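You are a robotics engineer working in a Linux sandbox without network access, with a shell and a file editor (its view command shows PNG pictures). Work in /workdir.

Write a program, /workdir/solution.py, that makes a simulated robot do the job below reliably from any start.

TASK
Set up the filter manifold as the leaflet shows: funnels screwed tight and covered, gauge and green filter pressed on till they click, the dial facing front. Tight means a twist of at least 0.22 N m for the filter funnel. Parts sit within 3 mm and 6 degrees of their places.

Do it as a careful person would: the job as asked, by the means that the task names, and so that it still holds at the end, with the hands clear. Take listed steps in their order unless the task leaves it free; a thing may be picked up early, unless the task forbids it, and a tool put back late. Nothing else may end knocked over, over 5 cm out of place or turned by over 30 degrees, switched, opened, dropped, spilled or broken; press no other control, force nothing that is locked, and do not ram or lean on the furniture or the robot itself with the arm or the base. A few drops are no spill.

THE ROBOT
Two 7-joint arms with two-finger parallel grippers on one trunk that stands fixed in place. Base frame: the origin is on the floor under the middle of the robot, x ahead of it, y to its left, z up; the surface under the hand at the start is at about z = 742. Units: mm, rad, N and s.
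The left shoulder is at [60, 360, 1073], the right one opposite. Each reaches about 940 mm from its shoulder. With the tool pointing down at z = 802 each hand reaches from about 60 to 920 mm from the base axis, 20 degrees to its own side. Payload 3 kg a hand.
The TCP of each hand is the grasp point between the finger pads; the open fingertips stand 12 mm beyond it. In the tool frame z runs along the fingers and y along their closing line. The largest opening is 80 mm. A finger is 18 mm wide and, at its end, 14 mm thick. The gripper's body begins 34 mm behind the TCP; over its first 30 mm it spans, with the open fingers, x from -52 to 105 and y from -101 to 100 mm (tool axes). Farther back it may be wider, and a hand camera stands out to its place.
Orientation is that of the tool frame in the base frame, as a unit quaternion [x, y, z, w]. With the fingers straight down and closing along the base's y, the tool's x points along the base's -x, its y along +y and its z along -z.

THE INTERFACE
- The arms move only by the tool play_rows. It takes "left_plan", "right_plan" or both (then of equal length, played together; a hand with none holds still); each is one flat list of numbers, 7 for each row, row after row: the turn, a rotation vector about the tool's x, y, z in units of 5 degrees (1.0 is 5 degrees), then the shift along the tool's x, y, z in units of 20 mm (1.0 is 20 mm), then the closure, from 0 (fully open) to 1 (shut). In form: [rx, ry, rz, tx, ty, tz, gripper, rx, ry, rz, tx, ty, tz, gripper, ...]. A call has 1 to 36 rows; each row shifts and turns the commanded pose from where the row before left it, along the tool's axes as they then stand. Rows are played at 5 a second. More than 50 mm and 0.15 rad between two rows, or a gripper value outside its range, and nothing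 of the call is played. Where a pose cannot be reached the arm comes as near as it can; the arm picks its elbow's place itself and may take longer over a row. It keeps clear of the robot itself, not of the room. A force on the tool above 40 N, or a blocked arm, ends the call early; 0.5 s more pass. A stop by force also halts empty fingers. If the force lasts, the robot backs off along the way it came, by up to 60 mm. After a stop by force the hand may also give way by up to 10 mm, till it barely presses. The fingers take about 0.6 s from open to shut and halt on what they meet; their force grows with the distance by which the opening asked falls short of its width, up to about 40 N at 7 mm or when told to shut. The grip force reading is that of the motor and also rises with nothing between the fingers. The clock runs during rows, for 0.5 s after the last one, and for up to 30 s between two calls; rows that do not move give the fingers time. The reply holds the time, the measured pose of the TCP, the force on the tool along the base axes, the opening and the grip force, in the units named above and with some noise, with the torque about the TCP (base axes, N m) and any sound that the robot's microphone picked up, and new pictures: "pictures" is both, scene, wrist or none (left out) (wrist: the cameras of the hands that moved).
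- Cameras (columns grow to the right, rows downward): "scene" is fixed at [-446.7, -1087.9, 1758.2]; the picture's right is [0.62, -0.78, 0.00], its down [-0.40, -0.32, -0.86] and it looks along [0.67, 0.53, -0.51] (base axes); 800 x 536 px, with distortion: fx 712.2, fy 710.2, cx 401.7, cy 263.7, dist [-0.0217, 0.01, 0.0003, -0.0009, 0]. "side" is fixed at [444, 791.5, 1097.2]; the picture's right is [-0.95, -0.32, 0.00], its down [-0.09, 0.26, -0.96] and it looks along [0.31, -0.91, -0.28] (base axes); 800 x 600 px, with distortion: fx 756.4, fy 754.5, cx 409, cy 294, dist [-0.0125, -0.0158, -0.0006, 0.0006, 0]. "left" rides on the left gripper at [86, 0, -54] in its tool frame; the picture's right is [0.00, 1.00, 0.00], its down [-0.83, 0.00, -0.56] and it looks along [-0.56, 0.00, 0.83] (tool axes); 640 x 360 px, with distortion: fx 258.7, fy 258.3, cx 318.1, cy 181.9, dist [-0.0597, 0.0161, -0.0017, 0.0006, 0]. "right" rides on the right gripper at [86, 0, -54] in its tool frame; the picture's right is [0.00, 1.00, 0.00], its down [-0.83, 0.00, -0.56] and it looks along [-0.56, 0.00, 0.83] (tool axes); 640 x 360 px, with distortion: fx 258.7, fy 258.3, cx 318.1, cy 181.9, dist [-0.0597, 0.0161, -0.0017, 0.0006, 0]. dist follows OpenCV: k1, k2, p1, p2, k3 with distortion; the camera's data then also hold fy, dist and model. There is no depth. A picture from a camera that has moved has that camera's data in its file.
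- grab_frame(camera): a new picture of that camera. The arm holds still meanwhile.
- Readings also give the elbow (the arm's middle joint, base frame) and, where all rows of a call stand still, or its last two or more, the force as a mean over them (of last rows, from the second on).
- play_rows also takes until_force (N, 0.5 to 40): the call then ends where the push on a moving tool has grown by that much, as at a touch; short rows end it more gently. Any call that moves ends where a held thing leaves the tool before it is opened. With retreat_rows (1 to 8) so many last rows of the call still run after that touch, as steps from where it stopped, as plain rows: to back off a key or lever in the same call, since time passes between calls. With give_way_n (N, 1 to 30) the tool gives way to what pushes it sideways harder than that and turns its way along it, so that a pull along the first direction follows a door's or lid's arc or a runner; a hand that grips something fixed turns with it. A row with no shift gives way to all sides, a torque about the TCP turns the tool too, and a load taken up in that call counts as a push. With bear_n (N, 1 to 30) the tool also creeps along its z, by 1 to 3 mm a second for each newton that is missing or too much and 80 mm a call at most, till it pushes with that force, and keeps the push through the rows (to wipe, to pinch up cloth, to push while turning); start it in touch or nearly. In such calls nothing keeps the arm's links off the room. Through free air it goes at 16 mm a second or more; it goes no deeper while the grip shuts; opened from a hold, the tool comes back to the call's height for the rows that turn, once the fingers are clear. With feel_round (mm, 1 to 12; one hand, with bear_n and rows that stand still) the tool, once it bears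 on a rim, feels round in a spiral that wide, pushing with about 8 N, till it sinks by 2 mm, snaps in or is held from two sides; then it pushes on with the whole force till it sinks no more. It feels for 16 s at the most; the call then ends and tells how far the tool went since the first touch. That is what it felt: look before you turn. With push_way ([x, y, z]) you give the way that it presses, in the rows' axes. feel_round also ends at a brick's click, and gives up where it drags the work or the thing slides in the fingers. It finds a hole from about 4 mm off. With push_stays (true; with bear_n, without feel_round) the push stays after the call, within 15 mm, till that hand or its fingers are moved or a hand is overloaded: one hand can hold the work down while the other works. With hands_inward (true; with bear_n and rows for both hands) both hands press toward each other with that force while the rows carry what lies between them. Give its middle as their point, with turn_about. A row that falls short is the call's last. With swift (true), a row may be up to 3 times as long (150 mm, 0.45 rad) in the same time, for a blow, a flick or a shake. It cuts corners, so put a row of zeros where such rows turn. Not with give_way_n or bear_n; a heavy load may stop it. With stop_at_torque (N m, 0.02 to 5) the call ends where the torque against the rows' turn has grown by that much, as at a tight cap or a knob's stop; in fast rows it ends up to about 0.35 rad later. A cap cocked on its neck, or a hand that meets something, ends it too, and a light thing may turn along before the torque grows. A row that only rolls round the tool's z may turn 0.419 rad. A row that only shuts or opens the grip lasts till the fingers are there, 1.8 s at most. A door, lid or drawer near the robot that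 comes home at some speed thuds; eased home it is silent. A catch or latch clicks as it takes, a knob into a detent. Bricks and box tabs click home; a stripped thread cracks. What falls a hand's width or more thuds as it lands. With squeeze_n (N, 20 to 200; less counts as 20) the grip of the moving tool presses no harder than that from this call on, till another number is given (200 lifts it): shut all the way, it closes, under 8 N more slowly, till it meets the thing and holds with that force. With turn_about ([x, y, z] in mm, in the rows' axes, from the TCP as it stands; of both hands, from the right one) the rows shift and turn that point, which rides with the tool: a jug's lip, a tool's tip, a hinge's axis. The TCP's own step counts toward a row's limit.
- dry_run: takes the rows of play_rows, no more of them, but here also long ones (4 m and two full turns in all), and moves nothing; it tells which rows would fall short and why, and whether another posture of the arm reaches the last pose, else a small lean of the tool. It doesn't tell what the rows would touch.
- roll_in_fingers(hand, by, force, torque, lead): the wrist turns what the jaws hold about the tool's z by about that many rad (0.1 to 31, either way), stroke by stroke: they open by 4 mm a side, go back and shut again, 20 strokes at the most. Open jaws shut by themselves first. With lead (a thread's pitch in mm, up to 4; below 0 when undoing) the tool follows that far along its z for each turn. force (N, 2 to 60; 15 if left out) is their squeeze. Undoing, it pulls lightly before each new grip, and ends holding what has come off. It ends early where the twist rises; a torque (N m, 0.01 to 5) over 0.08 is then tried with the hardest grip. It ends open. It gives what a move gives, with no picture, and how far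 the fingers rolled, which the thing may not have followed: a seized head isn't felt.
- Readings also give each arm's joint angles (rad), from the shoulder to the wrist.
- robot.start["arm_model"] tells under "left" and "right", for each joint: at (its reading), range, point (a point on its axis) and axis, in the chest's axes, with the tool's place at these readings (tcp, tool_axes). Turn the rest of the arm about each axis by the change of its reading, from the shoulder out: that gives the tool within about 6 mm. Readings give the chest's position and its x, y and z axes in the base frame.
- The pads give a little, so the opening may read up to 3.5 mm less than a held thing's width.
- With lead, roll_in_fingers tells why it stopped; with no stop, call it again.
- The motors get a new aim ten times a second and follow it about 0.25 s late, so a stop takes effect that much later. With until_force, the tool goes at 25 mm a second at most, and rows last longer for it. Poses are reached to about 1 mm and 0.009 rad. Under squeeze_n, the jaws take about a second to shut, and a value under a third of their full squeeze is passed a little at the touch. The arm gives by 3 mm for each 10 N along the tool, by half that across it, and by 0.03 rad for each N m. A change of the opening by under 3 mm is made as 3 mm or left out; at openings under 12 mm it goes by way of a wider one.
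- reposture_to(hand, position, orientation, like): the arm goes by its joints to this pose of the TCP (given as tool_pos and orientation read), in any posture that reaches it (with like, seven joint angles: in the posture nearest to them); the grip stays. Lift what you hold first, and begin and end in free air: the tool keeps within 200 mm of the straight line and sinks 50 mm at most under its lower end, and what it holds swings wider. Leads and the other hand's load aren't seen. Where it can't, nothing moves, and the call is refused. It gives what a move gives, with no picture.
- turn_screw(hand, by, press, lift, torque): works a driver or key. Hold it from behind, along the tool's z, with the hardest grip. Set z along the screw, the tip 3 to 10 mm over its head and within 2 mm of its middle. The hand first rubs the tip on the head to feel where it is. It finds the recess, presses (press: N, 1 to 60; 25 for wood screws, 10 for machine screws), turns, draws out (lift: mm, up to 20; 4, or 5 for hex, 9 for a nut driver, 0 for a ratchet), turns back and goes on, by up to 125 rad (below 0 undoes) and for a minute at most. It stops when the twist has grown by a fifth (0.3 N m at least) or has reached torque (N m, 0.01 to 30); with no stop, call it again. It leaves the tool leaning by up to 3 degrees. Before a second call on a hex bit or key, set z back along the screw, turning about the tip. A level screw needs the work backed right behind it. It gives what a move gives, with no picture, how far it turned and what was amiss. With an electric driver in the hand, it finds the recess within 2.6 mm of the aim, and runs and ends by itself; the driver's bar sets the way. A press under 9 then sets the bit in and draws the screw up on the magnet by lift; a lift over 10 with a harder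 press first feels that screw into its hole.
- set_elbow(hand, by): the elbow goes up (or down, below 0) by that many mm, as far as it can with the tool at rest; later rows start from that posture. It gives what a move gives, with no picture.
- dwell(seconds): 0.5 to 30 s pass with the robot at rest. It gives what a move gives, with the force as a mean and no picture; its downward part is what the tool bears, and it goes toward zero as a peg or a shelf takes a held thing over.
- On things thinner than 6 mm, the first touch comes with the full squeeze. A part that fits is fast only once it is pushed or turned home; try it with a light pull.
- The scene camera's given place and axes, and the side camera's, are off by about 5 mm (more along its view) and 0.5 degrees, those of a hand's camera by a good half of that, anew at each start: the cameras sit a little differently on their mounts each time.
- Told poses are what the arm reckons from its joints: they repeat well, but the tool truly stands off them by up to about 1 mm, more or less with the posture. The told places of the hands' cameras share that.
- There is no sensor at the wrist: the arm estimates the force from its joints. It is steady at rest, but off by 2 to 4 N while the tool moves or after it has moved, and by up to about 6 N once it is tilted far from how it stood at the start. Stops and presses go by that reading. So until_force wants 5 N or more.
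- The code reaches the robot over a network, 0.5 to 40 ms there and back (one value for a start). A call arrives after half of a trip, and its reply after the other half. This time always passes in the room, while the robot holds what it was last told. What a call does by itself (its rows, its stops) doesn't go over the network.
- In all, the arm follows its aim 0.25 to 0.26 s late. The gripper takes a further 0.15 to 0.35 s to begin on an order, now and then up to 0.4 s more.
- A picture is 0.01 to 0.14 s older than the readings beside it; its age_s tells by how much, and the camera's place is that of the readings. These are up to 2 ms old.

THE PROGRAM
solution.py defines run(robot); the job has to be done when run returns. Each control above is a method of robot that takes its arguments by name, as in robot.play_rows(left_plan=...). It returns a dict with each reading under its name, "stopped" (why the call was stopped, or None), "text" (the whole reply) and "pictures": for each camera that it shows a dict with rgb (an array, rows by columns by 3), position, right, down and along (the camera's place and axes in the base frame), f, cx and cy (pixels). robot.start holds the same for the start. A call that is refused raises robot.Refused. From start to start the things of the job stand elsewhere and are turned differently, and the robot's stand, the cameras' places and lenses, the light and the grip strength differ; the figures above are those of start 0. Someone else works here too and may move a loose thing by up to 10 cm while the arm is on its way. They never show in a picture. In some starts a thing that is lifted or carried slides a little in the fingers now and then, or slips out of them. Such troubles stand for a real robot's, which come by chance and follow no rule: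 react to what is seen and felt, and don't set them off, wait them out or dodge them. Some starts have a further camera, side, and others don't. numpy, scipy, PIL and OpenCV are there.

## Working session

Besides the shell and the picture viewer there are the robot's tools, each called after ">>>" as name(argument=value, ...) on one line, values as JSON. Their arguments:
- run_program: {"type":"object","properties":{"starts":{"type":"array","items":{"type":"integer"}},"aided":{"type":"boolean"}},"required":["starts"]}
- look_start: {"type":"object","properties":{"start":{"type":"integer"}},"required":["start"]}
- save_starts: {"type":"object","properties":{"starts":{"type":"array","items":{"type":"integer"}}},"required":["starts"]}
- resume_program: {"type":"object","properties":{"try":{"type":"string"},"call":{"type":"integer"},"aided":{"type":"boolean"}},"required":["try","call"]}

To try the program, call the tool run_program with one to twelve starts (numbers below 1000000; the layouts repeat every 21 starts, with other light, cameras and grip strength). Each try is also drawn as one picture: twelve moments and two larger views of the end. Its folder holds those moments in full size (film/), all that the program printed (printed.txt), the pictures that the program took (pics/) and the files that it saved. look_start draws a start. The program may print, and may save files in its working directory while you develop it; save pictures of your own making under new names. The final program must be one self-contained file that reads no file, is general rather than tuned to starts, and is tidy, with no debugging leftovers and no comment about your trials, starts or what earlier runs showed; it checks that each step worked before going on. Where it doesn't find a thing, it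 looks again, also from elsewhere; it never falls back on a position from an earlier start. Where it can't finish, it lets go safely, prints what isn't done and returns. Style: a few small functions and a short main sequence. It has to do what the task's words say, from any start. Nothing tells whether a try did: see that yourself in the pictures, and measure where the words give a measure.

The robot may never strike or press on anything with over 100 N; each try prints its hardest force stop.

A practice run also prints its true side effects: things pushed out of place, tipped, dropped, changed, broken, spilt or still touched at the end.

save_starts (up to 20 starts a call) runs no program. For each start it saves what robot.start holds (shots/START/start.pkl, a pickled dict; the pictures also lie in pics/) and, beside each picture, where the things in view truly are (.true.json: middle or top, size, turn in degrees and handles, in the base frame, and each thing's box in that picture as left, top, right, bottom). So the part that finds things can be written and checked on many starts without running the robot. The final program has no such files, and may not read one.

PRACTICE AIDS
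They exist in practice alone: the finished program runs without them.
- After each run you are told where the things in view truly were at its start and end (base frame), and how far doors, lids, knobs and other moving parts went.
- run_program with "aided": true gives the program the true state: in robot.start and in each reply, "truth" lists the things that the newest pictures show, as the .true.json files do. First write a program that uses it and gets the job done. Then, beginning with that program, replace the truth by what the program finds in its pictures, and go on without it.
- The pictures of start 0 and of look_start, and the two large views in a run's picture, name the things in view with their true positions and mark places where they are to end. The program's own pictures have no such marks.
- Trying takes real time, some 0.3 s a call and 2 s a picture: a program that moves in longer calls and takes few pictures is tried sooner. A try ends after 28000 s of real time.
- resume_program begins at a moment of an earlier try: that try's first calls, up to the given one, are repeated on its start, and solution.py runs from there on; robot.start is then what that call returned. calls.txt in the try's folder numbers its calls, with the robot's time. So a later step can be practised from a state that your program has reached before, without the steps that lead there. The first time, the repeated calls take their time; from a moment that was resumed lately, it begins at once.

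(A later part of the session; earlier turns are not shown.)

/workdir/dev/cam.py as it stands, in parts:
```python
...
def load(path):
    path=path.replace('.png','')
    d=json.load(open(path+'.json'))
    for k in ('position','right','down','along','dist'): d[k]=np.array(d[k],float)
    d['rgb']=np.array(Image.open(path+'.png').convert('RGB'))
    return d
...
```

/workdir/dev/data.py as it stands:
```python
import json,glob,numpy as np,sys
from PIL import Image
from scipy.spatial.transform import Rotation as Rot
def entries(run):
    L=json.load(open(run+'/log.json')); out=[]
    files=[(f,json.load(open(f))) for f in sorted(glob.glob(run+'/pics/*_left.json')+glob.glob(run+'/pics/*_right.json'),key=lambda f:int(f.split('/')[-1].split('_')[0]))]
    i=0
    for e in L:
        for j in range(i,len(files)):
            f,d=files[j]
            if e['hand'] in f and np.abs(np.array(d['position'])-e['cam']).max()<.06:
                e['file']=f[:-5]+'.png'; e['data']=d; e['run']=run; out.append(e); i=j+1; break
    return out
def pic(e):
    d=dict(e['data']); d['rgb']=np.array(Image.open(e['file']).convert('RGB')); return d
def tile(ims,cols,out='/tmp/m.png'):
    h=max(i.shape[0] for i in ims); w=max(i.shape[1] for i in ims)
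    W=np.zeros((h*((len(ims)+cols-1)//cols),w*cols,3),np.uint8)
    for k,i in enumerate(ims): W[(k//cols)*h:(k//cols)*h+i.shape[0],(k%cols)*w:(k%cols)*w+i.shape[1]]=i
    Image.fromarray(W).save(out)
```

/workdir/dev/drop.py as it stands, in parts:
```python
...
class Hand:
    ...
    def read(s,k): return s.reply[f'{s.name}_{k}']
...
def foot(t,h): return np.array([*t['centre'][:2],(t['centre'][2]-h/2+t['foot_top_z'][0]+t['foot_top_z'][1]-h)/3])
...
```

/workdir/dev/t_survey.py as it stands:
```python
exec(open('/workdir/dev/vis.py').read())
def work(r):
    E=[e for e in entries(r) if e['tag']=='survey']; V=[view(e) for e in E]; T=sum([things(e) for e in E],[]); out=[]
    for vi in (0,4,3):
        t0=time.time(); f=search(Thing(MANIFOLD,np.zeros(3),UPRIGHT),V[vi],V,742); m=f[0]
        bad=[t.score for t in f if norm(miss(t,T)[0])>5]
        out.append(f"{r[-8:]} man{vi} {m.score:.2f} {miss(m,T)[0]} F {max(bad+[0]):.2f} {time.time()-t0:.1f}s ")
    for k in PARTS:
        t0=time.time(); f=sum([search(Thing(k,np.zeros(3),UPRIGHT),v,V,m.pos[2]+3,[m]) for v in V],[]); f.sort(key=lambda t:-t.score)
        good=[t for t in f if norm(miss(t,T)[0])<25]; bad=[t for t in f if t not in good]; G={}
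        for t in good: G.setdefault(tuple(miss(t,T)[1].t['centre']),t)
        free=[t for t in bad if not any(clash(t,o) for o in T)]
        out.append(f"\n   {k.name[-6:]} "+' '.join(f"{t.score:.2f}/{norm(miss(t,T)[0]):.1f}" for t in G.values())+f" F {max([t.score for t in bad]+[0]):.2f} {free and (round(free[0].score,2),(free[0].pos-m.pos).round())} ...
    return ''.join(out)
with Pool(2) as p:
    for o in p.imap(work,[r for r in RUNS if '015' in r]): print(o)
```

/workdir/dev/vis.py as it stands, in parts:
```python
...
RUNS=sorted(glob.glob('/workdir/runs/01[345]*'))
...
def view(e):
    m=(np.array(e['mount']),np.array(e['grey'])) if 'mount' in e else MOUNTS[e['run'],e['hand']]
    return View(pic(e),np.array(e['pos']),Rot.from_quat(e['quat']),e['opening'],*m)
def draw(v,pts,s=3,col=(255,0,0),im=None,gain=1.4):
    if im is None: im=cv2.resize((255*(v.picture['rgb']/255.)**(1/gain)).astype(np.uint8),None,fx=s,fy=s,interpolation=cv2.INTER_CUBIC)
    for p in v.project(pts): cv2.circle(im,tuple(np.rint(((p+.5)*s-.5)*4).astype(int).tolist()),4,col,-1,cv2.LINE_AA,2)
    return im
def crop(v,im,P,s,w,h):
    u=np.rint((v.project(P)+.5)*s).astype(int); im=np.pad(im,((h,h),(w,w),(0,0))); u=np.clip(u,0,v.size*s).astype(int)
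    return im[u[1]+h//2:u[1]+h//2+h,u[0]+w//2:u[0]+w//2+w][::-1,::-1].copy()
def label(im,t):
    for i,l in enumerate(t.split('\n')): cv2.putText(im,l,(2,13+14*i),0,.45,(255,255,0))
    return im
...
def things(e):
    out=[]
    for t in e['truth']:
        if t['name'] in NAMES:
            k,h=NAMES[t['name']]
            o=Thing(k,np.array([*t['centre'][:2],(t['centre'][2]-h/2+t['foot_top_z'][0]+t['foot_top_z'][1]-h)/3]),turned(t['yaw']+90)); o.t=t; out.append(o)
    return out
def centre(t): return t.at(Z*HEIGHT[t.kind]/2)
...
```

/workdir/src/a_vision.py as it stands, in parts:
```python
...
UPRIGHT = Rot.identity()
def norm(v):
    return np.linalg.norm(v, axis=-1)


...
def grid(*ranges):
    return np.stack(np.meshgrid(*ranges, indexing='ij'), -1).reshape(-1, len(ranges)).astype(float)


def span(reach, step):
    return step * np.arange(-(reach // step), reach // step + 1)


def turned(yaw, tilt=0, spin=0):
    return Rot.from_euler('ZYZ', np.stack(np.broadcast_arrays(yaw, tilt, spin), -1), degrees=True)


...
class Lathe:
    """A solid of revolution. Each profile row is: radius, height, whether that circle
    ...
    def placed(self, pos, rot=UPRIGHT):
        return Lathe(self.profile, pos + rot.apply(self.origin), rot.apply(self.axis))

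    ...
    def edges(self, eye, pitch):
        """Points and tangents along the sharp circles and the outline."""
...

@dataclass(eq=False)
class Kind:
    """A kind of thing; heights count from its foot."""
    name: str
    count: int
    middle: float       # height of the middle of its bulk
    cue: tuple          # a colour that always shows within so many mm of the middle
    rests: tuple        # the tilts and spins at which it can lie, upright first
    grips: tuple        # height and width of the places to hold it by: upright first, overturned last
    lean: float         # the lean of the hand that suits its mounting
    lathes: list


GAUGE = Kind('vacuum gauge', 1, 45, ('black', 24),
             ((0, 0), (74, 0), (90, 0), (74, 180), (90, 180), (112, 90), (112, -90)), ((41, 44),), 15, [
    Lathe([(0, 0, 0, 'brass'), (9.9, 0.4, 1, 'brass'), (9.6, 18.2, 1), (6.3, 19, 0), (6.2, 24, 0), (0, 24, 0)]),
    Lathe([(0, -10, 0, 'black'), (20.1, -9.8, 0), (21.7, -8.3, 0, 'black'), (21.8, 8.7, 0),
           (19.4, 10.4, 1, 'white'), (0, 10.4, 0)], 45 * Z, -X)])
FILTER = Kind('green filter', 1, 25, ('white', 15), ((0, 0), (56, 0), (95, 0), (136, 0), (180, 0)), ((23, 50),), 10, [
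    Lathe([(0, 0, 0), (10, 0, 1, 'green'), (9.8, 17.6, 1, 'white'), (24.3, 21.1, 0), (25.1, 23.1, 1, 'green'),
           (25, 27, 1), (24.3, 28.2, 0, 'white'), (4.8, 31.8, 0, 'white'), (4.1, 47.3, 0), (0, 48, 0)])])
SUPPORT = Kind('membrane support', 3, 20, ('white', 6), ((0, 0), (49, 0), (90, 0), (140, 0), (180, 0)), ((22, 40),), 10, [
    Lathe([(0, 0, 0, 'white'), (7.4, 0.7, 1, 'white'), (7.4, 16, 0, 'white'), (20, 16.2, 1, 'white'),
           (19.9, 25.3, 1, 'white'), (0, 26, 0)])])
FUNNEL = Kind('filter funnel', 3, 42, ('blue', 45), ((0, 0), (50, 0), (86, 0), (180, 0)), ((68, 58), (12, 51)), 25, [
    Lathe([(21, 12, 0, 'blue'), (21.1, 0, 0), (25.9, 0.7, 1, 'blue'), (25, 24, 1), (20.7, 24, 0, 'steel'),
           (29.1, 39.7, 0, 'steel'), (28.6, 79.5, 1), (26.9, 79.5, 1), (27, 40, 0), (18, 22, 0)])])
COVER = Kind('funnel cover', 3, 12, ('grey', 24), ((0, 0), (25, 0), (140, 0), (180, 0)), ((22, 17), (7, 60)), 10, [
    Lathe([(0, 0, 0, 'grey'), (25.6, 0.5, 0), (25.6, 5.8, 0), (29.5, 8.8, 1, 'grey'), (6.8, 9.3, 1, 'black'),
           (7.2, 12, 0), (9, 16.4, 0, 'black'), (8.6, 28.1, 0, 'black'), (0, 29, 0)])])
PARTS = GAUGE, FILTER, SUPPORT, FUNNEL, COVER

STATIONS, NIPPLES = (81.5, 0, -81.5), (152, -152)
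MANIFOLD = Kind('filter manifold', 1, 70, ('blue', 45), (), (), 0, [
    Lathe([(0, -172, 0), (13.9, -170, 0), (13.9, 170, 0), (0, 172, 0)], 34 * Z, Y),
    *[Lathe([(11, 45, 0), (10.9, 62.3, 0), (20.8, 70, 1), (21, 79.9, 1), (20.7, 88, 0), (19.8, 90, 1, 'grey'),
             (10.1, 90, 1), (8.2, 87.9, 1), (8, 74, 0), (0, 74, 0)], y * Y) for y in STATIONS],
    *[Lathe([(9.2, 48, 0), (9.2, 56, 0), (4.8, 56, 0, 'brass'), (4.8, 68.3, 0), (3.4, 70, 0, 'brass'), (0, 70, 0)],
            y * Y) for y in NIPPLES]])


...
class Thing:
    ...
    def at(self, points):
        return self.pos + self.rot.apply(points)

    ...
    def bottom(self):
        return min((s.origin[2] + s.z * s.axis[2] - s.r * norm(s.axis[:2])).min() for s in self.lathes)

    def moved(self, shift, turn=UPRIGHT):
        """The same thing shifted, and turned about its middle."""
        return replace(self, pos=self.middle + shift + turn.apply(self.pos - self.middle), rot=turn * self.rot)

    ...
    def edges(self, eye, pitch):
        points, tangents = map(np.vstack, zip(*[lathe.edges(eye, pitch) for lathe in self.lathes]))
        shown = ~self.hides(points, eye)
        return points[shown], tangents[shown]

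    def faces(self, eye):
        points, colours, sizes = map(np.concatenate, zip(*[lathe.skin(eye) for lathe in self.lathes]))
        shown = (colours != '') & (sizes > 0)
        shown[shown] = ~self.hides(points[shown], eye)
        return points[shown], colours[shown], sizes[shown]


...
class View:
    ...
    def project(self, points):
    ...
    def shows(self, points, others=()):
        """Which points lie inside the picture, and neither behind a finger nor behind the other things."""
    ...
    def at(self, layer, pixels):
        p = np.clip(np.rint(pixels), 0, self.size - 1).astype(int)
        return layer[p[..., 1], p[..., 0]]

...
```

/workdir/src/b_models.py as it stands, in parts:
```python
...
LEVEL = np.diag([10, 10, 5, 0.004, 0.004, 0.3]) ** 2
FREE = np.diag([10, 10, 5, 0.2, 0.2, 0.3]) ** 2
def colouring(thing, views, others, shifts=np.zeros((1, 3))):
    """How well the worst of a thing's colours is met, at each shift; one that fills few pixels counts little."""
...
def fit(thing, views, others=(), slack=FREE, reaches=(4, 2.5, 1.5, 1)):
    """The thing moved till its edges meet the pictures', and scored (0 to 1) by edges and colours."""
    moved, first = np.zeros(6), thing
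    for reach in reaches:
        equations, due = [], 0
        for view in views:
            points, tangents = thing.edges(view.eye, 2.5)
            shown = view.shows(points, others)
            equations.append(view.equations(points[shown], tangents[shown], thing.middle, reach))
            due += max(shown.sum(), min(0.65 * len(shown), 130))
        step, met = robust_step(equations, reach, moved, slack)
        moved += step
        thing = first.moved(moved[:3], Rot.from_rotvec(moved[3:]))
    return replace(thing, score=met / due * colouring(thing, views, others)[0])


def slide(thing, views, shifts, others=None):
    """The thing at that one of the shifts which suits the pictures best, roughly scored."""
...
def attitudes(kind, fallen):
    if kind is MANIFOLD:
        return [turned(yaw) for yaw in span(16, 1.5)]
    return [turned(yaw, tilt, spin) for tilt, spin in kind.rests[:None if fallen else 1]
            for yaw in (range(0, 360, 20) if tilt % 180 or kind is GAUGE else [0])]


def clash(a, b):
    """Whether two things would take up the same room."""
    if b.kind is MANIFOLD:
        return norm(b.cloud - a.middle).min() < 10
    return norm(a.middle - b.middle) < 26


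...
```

View /tmp/m.png

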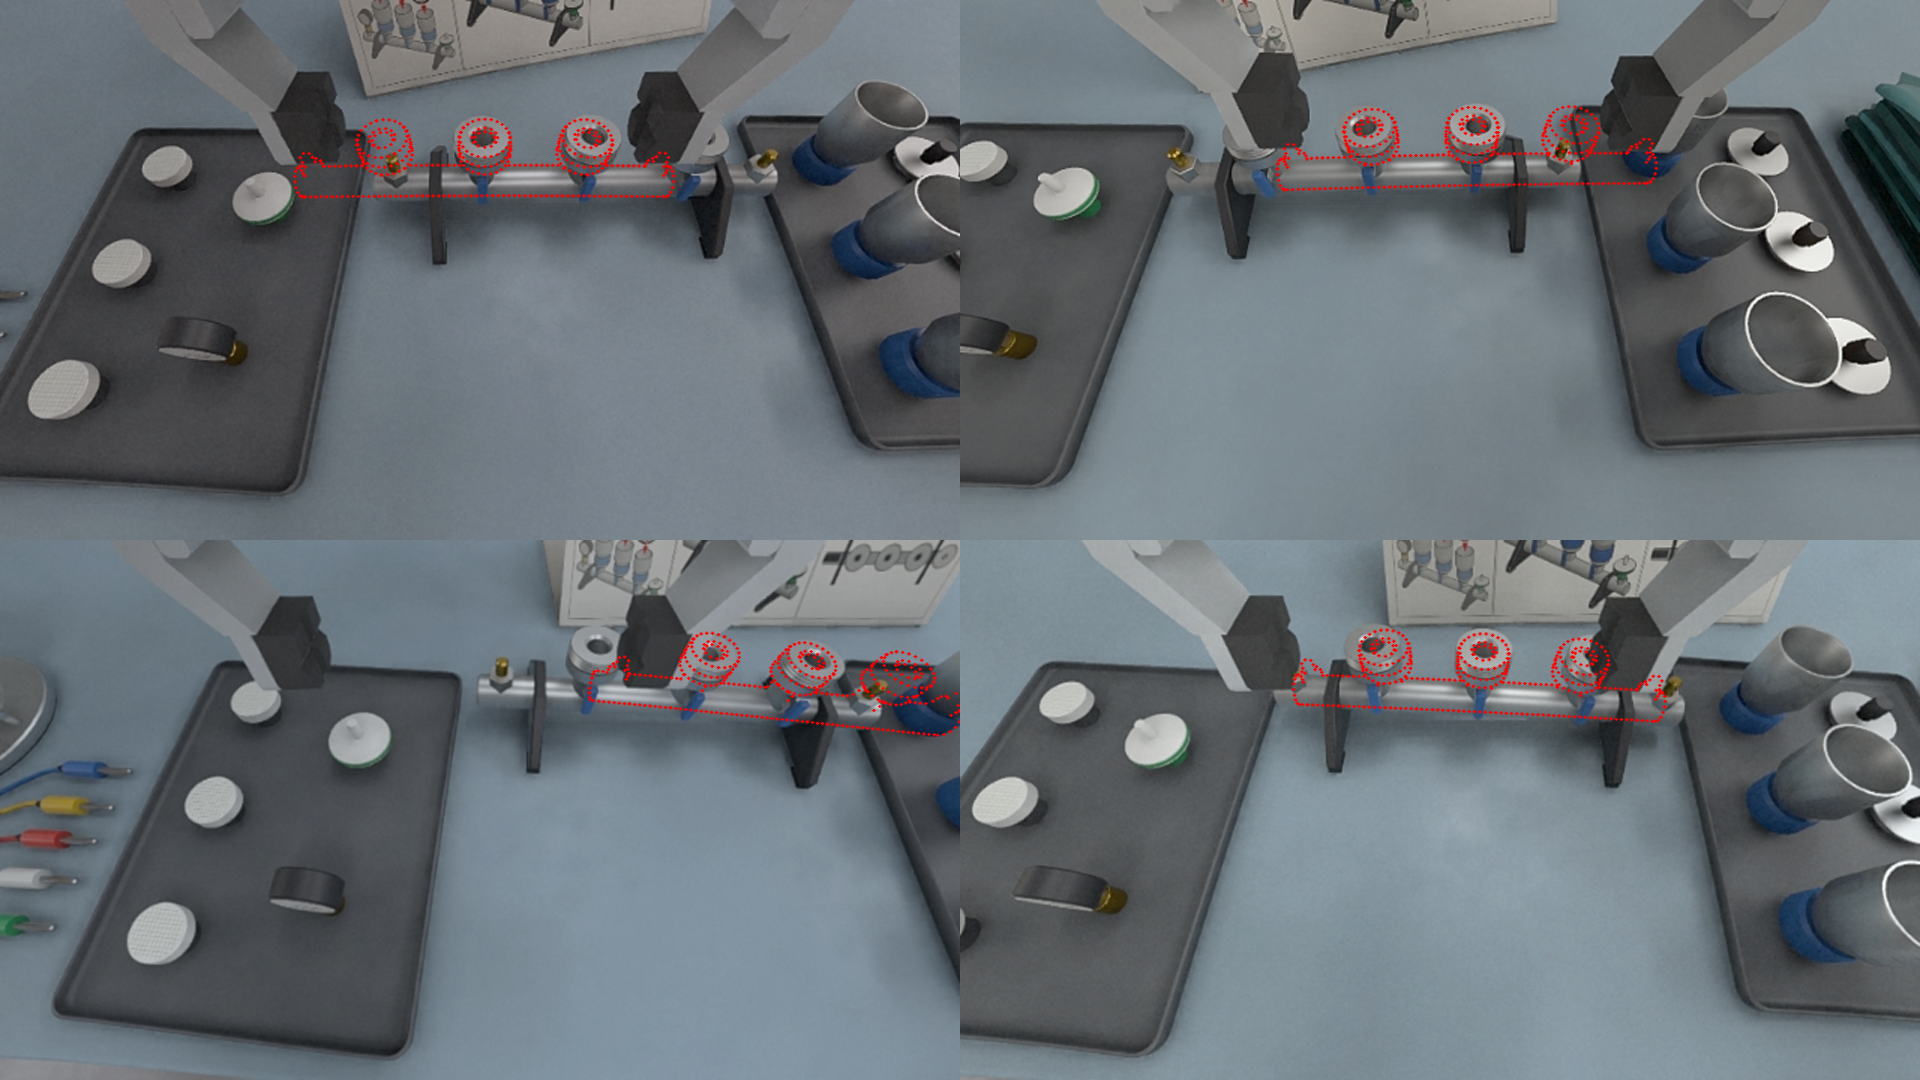

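```bash
cd /workdir && python3 - <<'E'
s=open('/workdir/src/a_vision.py').read()
s=s.replace("return min((s.origin[2] + s.z * s.axis[2] - s.r * norm(s.axis[:2])).min() for s in self.lathes)","return min(self.pos[2], *[min(s.origin[2] + s.z * s.axis[2] - s.r * norm(s.axis[:2])) for s in self.lathes])")
open('/workdir/src/a_vision.py','w').write(s)
s=open('/workdir/src/b_models.py').read()
s=s.replace("span(16, 1.5)","span(16, 2)")
open('/workdir/src/b_models.py','w').write(s)
E
cat > /tmp/a.py <<'E'
exec(open('/workdir/dev/vis.py').read())
for r in [r for r in RUNS if '015' in r]:
    E=[e for e in entries(r) if e['tag']=='survey']; V=[view(e) for e in E]; T=sum([things(e) for e in E],[])
    f=[t for t in T if t.kind is FILTER][0]; o=[]
    for v in (V[0],V[3]):
        t=fit(f,[v],[],LEVEL); p,c,s=t.faces(v.eye); k=(c=='white')&(s>np.median(s))
        o+=[np.median(v.at(v.tones,v.project(p[k])),0),v.at(v.tones,v.project(np.array([640,-100,742.])))]
    print(r[-8:],*o)
E
python3 /tmp/a.py; sed -i 's/for k in PARTS:/for k in PARTS[1:]:/' dev/t_survey.py; python3 dev/t_survey.py | sed 's/np.float64//;s/array//'
```

```text
5_start0 [0.25 0.   0.  ] [ 0.16 -0.13  0.1 ] [0.23 0.04 0.  ] [-0.1  -0.1   0.09]
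_start12 [ 0.33  0.02 -0.02] [ 0.13 -0.14  0.09] [ 0.5   0.03 -0.  ] [ 0.07 -0.11  0.1 ]
_start24 [ 0.35  0.02 -0.02] [ 0.15 -0.13  0.08] [ 0.35  0.04 -0.03] [-0.02 -0.11  0.07]
5_start3 [ 0.31  0.01 -0.02] [ 0.06 -0.14  0.08] [ 0.25  0.02 -0.03] [-0.15 -0.12  0.07]
5_start6 [ 0.34  0.03 -0.02] [ 0.19 -0.12  0.08] [ 0.35  0.02 -0.01] [ 0.02 -0.13  0.09]
5_start9 [ 0.18  0.05 -0.03] [ 0.06 -0.1   0.07] [ 0.34  0.02 -0.02] [-0.02 -0.13  0.09]
5_start0 man0 0.09 [-23.58 139.47  10.29] F 0.09 6.8s 5_start0 man4 0.05 [ -5.13 -82.17   0.63] F 0.05 11.3s 5_start0 man3 0.53 [-0.55 -0.59 -0.03] F 0.05 10.0s 
   filter 0.57/2.6 F 0.31 ((0.07), ([-171.,  504.,  -23.])) 3.1s
   upport 0.85/1.1 0.83/0.6 0.83/1.8 F 0.35 ((0.12), ([-160.,  533.,  -13.])) 2.1s
   funnel 0.66/0.9 0.61/0.5 0.51/1.0 F 0.14 ((0.14), ([ 27., -42.,   7.])) 3.4s
    cover 0.90/0.6 0.88/0.3 0.75/0.7 F 0.18 ((0.18), ([-24., 603.,   4.])) 3.7s
_start12 man0 0.51 [0.94 0.4  0.61] F 0.09 8.7s _start12 man4 0.51 [0.95 0.4  0.62] F 0.27 10.3s _start12 man3 0.51 [0.95 0.4  0.61] F 0.18 9.7s 
   filter 0.63/1.0 F 0.35 ((0.18), ([  17., -365.,   24.])) 3.1s
   upport 0.91/0.6 0.84/0.6 0.84/1.1 F 0.33 ((0.3), ([  18., -370.,   27.])) 2.2s
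   funnel 0.71/1.5 0.68/1.5 0.38/2.6 F 0.18 ((0.18), ([49., 82., -1.])) 3.6s
    cover 0.90/1.9 0.87/1.7 0.84/2.6 F 0.18 ((0.18), ([   6., -225.,  -17.])) 3.8s
_start24 man0 0.55 [-0.78  1.33 -0.49] F 0.14 5.7s _start24 man4 0.56 [-1.45  1.18 -0.24] F 0.08 9.8s _start24 man3 0.56 [-1.51  1.18 -0.2 ] F 0.08 10.4s 
   filter 0.63/0.8 F 0.37 ((0.1), ([ -23., -376.,   22.])) 3.5s
   upport 0.89/1.7 0.89/1.2 0.84/1.4 F 0.37 ((0.19), ([  3., 600.,   3.])) 2.7s
   funnel 0.65/0.3 0.59/0.5 0.45/2.7 F 0.17 ((0.17), ([32., 39.,  6.])) 3.8s
    cover 0.83/2.6 0.80/0.9 0.79/1.5 F 0.20 ((0.2), ([ 43., 404.,  -8.])) 4.0s
5_start3 man0 0.14 [ -5.73 -81.09  -1.01] F 0.14 5.6s 5_start3 man4 0.48 [-0.68  0.22 -0.54] F 0.12 9.6s 5_start3 man3 0.48 [-0.68  0.22 -0.54] F 0.05 9.8s 
   filter 0.60/1.3 F 0.36 ((0.08), ([-168.,  499.,  -21.])) 3.3s
   upport 0.87/2.5 0.87/2.3 0.85/1.7 F 0.34 ((0.21), ([-271.,  715.,    3.])) 2.4s
   funnel 0.54/1.2 0.52/1.6 0.36/13.3 F 0.10 ((0.1), ([ 47., 133.,  -9.])) 3.8s
    cover 0.84/1.2 0.83/1.7 0.76/1.4 F 0.17 ((0.17), ([ -40., -326.,  -14.])) 3.9s
5_start6 man0 0.51 [0.86 0.04 0.06] F 0.08 7.4s 5_start6 man4 0.51 [0.85 0.01 0.11] F 0.10 9.8s 5_start6 man3 0.39 [ 1.54 -0.04  0.71] F 0.04 9.6s 
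   filter 0.62/1.8 F 0.37 ((0.09), ([ -41., -627.,   12.])) 3.3s
   upport 0.90/1.7 0.85/2.5 0.84/2.9 F 0.35 ((0.31), ([103., 243.,  -1.])) 2.5s
   funnel 0.70/0.7 0.66/0.6 0.60/0.9 F 0.17 ((0.17), ([32., 36.,  6.])) 3.9s
    cover 0.94/0.7 0.89/0.7 0.83/0.3 F 0.31 ((0.31), ([  74., -267.,   37.])) 4.0s
5_start9 man0 0.16 [   7.64 -163.13    0.75] F 0.16 7.2s 5_start9 man4 0.07 [-29.26  -5.13   2.68] F 0.07 9.9s 5_start9 man3 0.53 [ 1.02  0.32 -0.13] F 0.07 9.9s 
   filter 0.67/4.6 F 0.35 ((0.19), ([57., -1.,  2.])) 3.2s
   upport 0.88/2.0 0.88/0.9 0.86/0.5 F 0.39 ((0.25), ([61., -6.,  3.])) 2.5s
   funnel 0.66/1.8 0.62/2.2 0.44/2.7 F 0.16 ((0.16), ([52., -1.,  5.])) 3.6s
    cover 0.87/1.3 0.81/1.6 0.78/1.7 F 0.20 ((0.2), ([ 47., 233.,  21.])) 3.7s
```

```bash
cd /workdir && python3 - <<'E'
import re
s=open('/workdir/src/a_vision.py').read()
a=s.index("@dataclass(eq=False)\nclass Kind:"); b=s.index("@dataclass(eq=False)\nclass Thing:")
s=s[:a]+'''@dataclass(eq=False)
class Kind:
    """A kind of thing; heights count from its foot."""
    name: str
    count: int
    lathes: list
    middle: float           # height of the middle of its bulk
    cue: tuple              # a colour that always shows within so many mm of the middle
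    clarity: float          # share of its edges that a picture usually shows
    rests: tuple = ()       # tilts at which it can lie when fallen
    grips: tuple = ()       # height and width of where to hold it: first as a rule, last when overturned
    lean: float = 0         # lean of the hand that suits it
    seat: float = 0         # height of its foot on the manifold
    depth: float = 0        # how far it slides on after it first meets its seat


GAUGE = Kind('vacuum gauge', 1, [
    Lathe([(0, 0, 0, 'brass'), (9.9, 0.4, 1, 'brass'), (9.6, 18.2, 1), (6.3, 19, 0), (6.2, 24, 0), (0, 24, 0)]),
    Lathe([(0, -10, 0, 'black'), (20.1, -9.8, 0), (21.7, -8.3, 0, 'black'), (21.8, 8.7, 0),
           (19.4, 10.4, 1, 'white'), (0, 10.4, 0)], 45 * Z, -X)],
    45, ('black', 24), 0.6, (74, 90, 112), ((41, 44),), lean=15, seat=56, depth=14)
FILTER = Kind('green filter', 1, [
    Lathe([(0, 0, 0), (10, 0, 1, 'green'), (9.8, 17.6, 1, 'white'), (24.3, 21.1, 0), (25.1, 23.1, 1, 'green'),
           (25, 27, 1), (24.3, 28.2, 0, 'white'), (4.8, 31.8, 0, 'white'), (4.1, 47.3, 0), (0, 48, 0)])],
    25, ('white', 15), 0.65, (56, 95, 136, 180), ((22, 50), (5, 20)), lean=10, seat=56, depth=14)
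SUPPORT = Kind('membrane support', 3, [
    Lathe([(0, 0, 0, 'white'), (7.4, 0.7, 1, 'white'), (7.4, 16, 0, 'white'), (20, 16.2, 1, 'white'),
           (19.9, 25.3, 1, 'white'), (0, 26, 0)])],
    20, ('white', 6), 0.8, (49, 90, 140, 180), ((23, 40), (3, 15)), lean=10, seat=74, depth=16)
FUNNEL = Kind('filter funnel', 3, [
    Lathe([(21, 12, 0, 'blue'), (21.1, 0, 0), (25.9, 0.7, 1, 'blue'), (25, 24, 1), (20.7, 24, 0, 'steel'),
           (29.1, 39.7, 0, 'steel'), (28.6, 79.5, 1), (26.9, 79.5, 1), (27, 40, 0), (18, 22, 0)])],
    42, ('blue', 45), 0.55, (50, 86, 180), ((68, 58), (12, 51)), lean=25, seat=80, depth=20)
COVER = Kind('funnel cover', 3, [
    Lathe([(0, 0, 0, 'grey'), (25.6, 0.5, 0), (25.6, 5.8, 0), (29.5, 8.8, 1, 'grey'), (6.8, 9.3, 1, 'black'),
           (7.2, 12, 0), (9, 16.4, 0, 'black'), (8.6, 28.1, 0, 'black'), (0, 29, 0)])],
    12, ('grey', 24), 0.75, (25, 140, 180), ((22, 17), (7, 60)), lean=10, seat=152.8, depth=7)
PARTS = SUPPORT, COVER, FILTER, FUNNEL, GAUGE

STATIONS, NIPPLES = (81.5, 0, -81.5), (152, -152)
MANIFOLD = Kind('filter manifold', 1, [
    Lathe([(0, -172, 0), (13.9, -170, 0), (13.9, 170, 0), (0, 172, 0)], 34 * Z, Y),
    *[Lathe([(11, 45, 0), (10.9, 62.3, 0), (20.8, 70, 1), (21, 79.9, 1), (20.7, 88, 0), (19.8, 90, 1, 'grey'),
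             (10.1, 90, 1), (8.2, 87.9, 1), (8, 74, 0), (0, 74, 0)], y * Y) for y in STATIONS],
    *[Lathe([(9.2, 48, 0), (9.2, 56, 0), (4.8, 56, 0, 'brass'), (4.8, 68.3, 0), (3.4, 70, 0, 'brass'), (0, 70, 0)],
            y * Y) for y in NIPPLES]],
    70, ('blue', 45), 0.52)


'''+s[b:]
open('/workdir/src/a_vision.py','w').write(s)
s=open('/workdir/src/b_models.py').read()
s=s.replace("met / due * colouring(thing, views, others)[0])","met / due / thing.kind.clarity * colouring(thing, views, others)[0])").replace("and scored (0 to 1) by edges and colours","and scored by edges and colours (1 is usual)")
a=s.index("    return [turned(yaw, tilt, spin)"); b=s.index("def clash")
s=s[:a]+'''    return [turned(yaw, tilt, spin) for tilt in (0, *kind.rests * fallen)
            for spin in ([0] if kind is not GAUGE or not tilt else [0, 180] if tilt <= 90 else [90, -90])
            for yaw in (range(0, 360, 20) if tilt % 180 or kind is GAUGE else [0])]


'''+s[b:]
s+='''

def best(things):
    return max(things, key=lambda thing: thing.score)


def track(thing, view, others, slack, shifts, turns=(UPRIGHT,)):
    """The thing where it was, unless the picture clearly favours one of the shifts and turns."""
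    stayed = fit(thing, [view], others, slack)
    strayed = fit(best(slide(thing.moved(0, turn), [view], shifts, others) for turn in turns), [view], others, slack)
    return strayed if strayed.score > stayed.score + 0.06 else stayed


def track_held(thing, view):
    """The same for a thing between the pads, which can only slide along them and turn about their closing line."""
    axes = np.kron(np.eye(2), view.tool_rot.as_matrix())
    slack = axes @ np.diag([3, 1, 3, 0.02, 0.1, 0.02]) ** 2 @ axes.T
    turns = Rot.from_rotvec(np.outer(span(24, 6), view.tool_rot.apply(Y)), degrees=True)
    return track(thing, view, (), slack, view.tool_rot.apply(grid(span(10, 1), [0], span(16, 1))), turns)
'''
open('/workdir/src/b_models.py','w').write(s)
E
cat > dev/t_track.py <<'E'
exec(open('/workdir/dev/vis.py').read())
def work(r):
    rng=np.random.default_rng(1); out=[]
    for e in entries(r):
        tag,*kn=e['tag'].split()
        if tag not in('over','near','grip','above','hover','done','screw'): continue
        k={'gauge':GAUGE,'filter':FILTER,'support':SUPPORT,'funnel':FUNNEL,'cover':COVER}[kn[0] if kn else 'funnel']
        T=things(e); v=view(e); c=[t for t in T if t.kind is k and norm((t.middle-v.tool_pos)[:2])<12 and t.t['tilt']<4]
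        if not c: continue
        t=c[0]; O=[o for o in T if o is not t and o.t['tilt']<10]; t0=time.time()
        if tag in('grip','above','hover'):
            for big in (0,1):
                g=t.moved(v.tool_rot.apply(rng.uniform(-1,1,3)*([5,.3,10] if big else .7)),Rot.from_rotvec(v.tool_rot.apply(Y)*rng.uniform(-1,1)*(15 if big else 1.5),degrees=True))
                f=track_held(g,v); out.append((k.name,'held%d'%big,f.score,0,*v.tool_rot.inv().apply(f.pos-t.pos),abs(f.tilt-t.t['tilt']),e['file']))
            m=[o for o in O if o.kind is MANIFOLD]
            if m and tag!='grip' and abs(t.pos[0]-m[0].pos[0])<30:
                m=m[0]; on=[o for o in O if o.pos[2]>m.pos[2]+40]; loc=lambda o:min(STATIONS+NIPPLES,key=lambda y:abs(y-m.rot.inv().apply(o.pos-m.pos)[1]))
                m=replace(m,extras=tuple(l.placed(np.array([0,loc(o),o.kind.seat])) for o in on for l in o.kind.lathes))
                g=m.moved(rng.uniform(-1,1,3)*[4,4,1],turned(rng.uniform(-1,1)))
                f=track(g,v,[o for o in T if o not in on and o.kind is not MANIFOLD],np.diag([5,5,2,.003,.003,.03])**2,grid(span(8,1),span(8,1),[0]))
                s=np.array([0,loc(t),k.seat]); out.append((k.name,'seat',f.score,0,*(f.at(s)-m.at(s)),np.degrees((f.rot*m.rot.inv()).magnitude()),e['file']))
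        else:
            sh=grid(span(12,1.2),span(12,1.2),[0])
            f=track(t.moved(rng.uniform(-1,1,3)*([6,6,3] if tag=='over' else 1.5)),v,O,FREE,sh)
            w=track(t.moved(turned(rng.uniform(0,360)).apply(X)*rng.uniform(25,80)),v,O,FREE,sh)
            out.append((k.name,tag,f.score,w.score if norm(w.pos-t.pos)>5 else 0,*(centre(f)-centre(t)),abs(f.tilt-t.t['tilt']),e['file']))
    return out
with Pool(2) as p: S=sum(p.map(work,[r for r in RUNS if '015' not in r],1),[])
pickle.dump(S,open('/tmp/track.pkl','wb'))
for key in sorted({s[:2] for s in S}):
    a=np.array([s[2:-1] for s in S if s[:2]==key])
    print(key[0][-7:],key[1],len(a),'score',np.percentile(a[:,0],[0,10,50]),'false %.2f'%a[:,1].max(),'mean',a[:,2:].mean(0).round(1),'sd',a[:,2:5].std(0).round(1),'max',abs(a[:,2:]).max(0).round(1))
E
time python3 dev/t_track.py
```

```text
 funnel done 12 score [1.14 1.15 1.23] false 0.41 mean [-0.1  0.8  0.1  0.3] sd [0.5 0.3 0.5] max [1.1 1.4 1.  0.5]
 funnel held0 63 score [0.89 1.02 1.13] false 0.00 mean [-0.3  0.2 -0.5  0.3] sd [0.5 0.5 0.5] max [1.6 1.5 2.2 1.6]
 funnel held1 63 score [0.75 0.85 1.06] false 0.00 mean [ 0.1  0.2 -0.   1.5] sd [1.1 0.5 1.1] max [4.4 1.4 2.7 6.2]
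 funnel near 27 score [0.95 1.04 1.11] false 0.24 mean [0.4 0.1 0.3 0.2] sd [0.4 0.6 0.5] max [1.1 1.9 1.1 0.5]
 funnel over 28 score [1.09 1.18 1.34] false 0.17 mean [ 0.8 -0.  -0.3  0.2] sd [0.5 0.6 0.7] max [1.8 1.8 2.  0.5]
 funnel screw 48 score [0.76 1.05 1.15] false 0.82 mean [-0.1  0.3  0.4  0.4] sd [0.8 0.5 0.6] max [3.9 2.  2.3 4.5]
 funnel seat 36 score [0.47 0.77 1.2 ] false 0.00 mean [-0.3  0.2  0.5  0.5] sd [0.4 1.  1.6] max [1.4 3.3 5.1 1.5]
l cover done 11 score [0.95 0.96 0.99] false 0.20 mean [-0.4  0.2  0.2  1.3] sd [0.5 0.4 0.6] max [1.2 0.7 2.  1.7]
l cover held0 61 score [0.27 0.38 0.56] false 0.00 mean [-0.6  0.2 -0.3  1.3] sd [0.9 0.6 0.7] max [ 3.1  1.5  2.7 23.5]
l cover held1 61 score [0.16 0.31 0.5 ] false 0.00 mean [-1.5  0.2 -0.5  4.8] sd [2.1 0.5 2.4] max [ 7.7  1.5  7.4 36. ]
l cover near 27 score [0.82 0.88 1.  ] false 0.28 mean [-0.6  0.1  0.6  1. ] sd [0.6 0.5 0.4] max [1.5 1.6 1.7 1.5]
l cover over 27 score [0.95 1.04 1.17] false 0.24 mean [ 0.1 -0.  -0.2  1.5] sd [0.6 0.6 0.4] max [1.2 1.6 0.9 1.9]
l cover seat 33 score [0.98 1.03 1.17] false 0.00 mean [0.3 0.1 0.5 0.3] sd [0.5 0.5 0.4] max [1.2 1.  1.4 0.6]
 filter done 7 score [1.13 1.15 1.18] false 0.09 mean [ 0.4  0.2 -0.1  0.7] sd [0.6 0.5 0.6] max [1.1 0.9 1.  1.3]
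 filter held0 34 score [0.99 1.01 1.13] false 0.00 mean [-0.3  0.2 -0.2  0.8] sd [0.9 0.5 0.7] max [3.  1.1 2.4 1.2]
 filter held1 34 score [0.9  0.92 1.13] false 0.00 mean [-1.1  0.3  0.9  0.8] sd [1.7 0.6 1.8] max [4.5 1.3 4.7 1.8]
 filter near 13 score [1.13 1.15 1.23] false 0.01 mean [-0.3  0.4  0.4  0.5] sd [0.5 0.7 0.6] max [1.1 1.3 1.3 0.7]
 filter over 13 score [0.26 0.44 1.13] false 0.05 mean [-0.2  0.3  0.3  1.3] sd [0.9 0.7 0.5] max [2.1 1.2 1.8 4.5]
 filter seat 9 score [0.7  0.76 0.95] false 0.00 mean [ 0.1 -0.1  0.1  0.1] sd [0.5 0.3 0.6] max [0.7 0.6 0.9 0.2]
support done 22 score [1.01 1.04 1.08] false 0.34 mean [ 0.5  0.4 -0.2  0.8] sd [0.6 0.6 0.4] max [1.6 1.5 0.9 1.4]
support held0 104 score [0.23 0.49 0.71] false 0.00 mean [-0.2  0.2 -0.5  1. ] sd [1.4 0.6 1.8] max [ 6.5  1.6 12.5  3.9]
support held1 104 score [0.28 0.48 0.69] false 0.00 mean [-0.4  0.2 -0.4  1.3] sd [1.7 0.6 2.2] max [ 6.4  1.7 12.6  8.4]
support near 39 score [0.78 0.87 0.99] false 0.15 mean [ 0.3  0.2 -0.   0.5] sd [0.5 0.5 0.5] max [1.4 1.5 1.1 0.9]
support over 39 score [1.01 1.09 1.14] false 0.31 mean [ 0.1  0.1 -0.1  0.6] sd [0.5 0.5 0.5] max [1.3 1.2 1.5 1.2]
support seat 33 score [0.95 1.05 1.16] false 0.00 mean [-0.2  0.3  0.2  0.2] sd [0.3 0.5 0.4] max [0.9 0.9 1.  0.4]
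m gauge done 4 score [1.35 1.35 1.37] false 0.04 mean [ 0.3 -0.1  0.1  0.2] sd [0.3 0.7 0.2] max [0.6 1.1 0.3 0.3]
m gauge held0 22 score [0.57 0.95 1.16] false 0.00 mean [0.2 0.1 0.1 0.2] sd [0.3 0.7 0.4] max [0.7 1.2 0.9 0.6]
m gauge held1 22 score [0.37 0.64 1.16] false 0.00 mean [-0.1  0.   0.8  0.9] sd [0.8 0.7 1.5] max [2.2 1.2 4.2 3.7]
m gauge near 10 score [1.24 1.24 1.26] false 0.29 mean [-0.3 -0.   0.   0.3] sd [0.5 0.6 0.4] max [1.1 1.2 0.7 0.5]
m gauge over 10 score [1.27 1.33 1.38] false 0.03 mean [ 0.1 -0.2  0.   0.3] sd [0.5 0.7 0.4] max [0.9 1.5 0.8 0.6]
m gauge seat 12 score [1.21 1.22 1.3 ] false 0.00 mean [ 0.5  0.3 -0.6  0.3] sd [0.5 0.4 0.4] max [1.1 0.7 1.2 0.4]
real	0m44.862s
user	1m27.065s
sys	0m0.650s
```

```bash
cd /workdir && sed -i "s/abs(f.tilt-t.t\['tilt'\]),e\['file'\]))/abs(f.tilt-t.t['tilt']),(e,f)))/; s/magnitude()),e\['file'\]))/magnitude()),(e,f)))/" dev/t_track.py && cat > dev/worst.py <<'E'
exec(open('/workdir/dev/vis.py').read())
S=pickle.load(open('/tmp/track.pkl','rb')); ims=[]
for a in sys.argv[1:]:
    k,tag,by,n=a.split(':')
    L=sorted([s for s in S if s[0].endswith(k) and s[1]==tag],key=lambda s:s[2] if by=='s' else -norm(np.array(s[4:7])))[:int(n)]
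    for s in L:
        e,f=s[-1]; v=view(e); p=f.edges(v.eye,2.5)[0]; sc=1.8
        ims.append(label(crop(v,draw(v,p[v.shows(p)],s=sc,gain=1.5),f.middle if tag!='seat' else np.r_[v.tool_pos[:2],f.pos[2]+85],sc,316,300),f"{e['run'][-8:]} {e['n']} {e['tag']} {s[2]:.2f}\n{np.array(s[4:8]).round(1)}"))
tile(ims,6)
E
python3 dev/t_track.py >/dev/null; python3 dev/worst.py support:held0:e:6 support:held0:s:2 cover:held0:e:2 cover:held0:s:2 filter:held1:e:1 filter:over:s:2 funnel:seat:e:3
```

```text
(no output)
```

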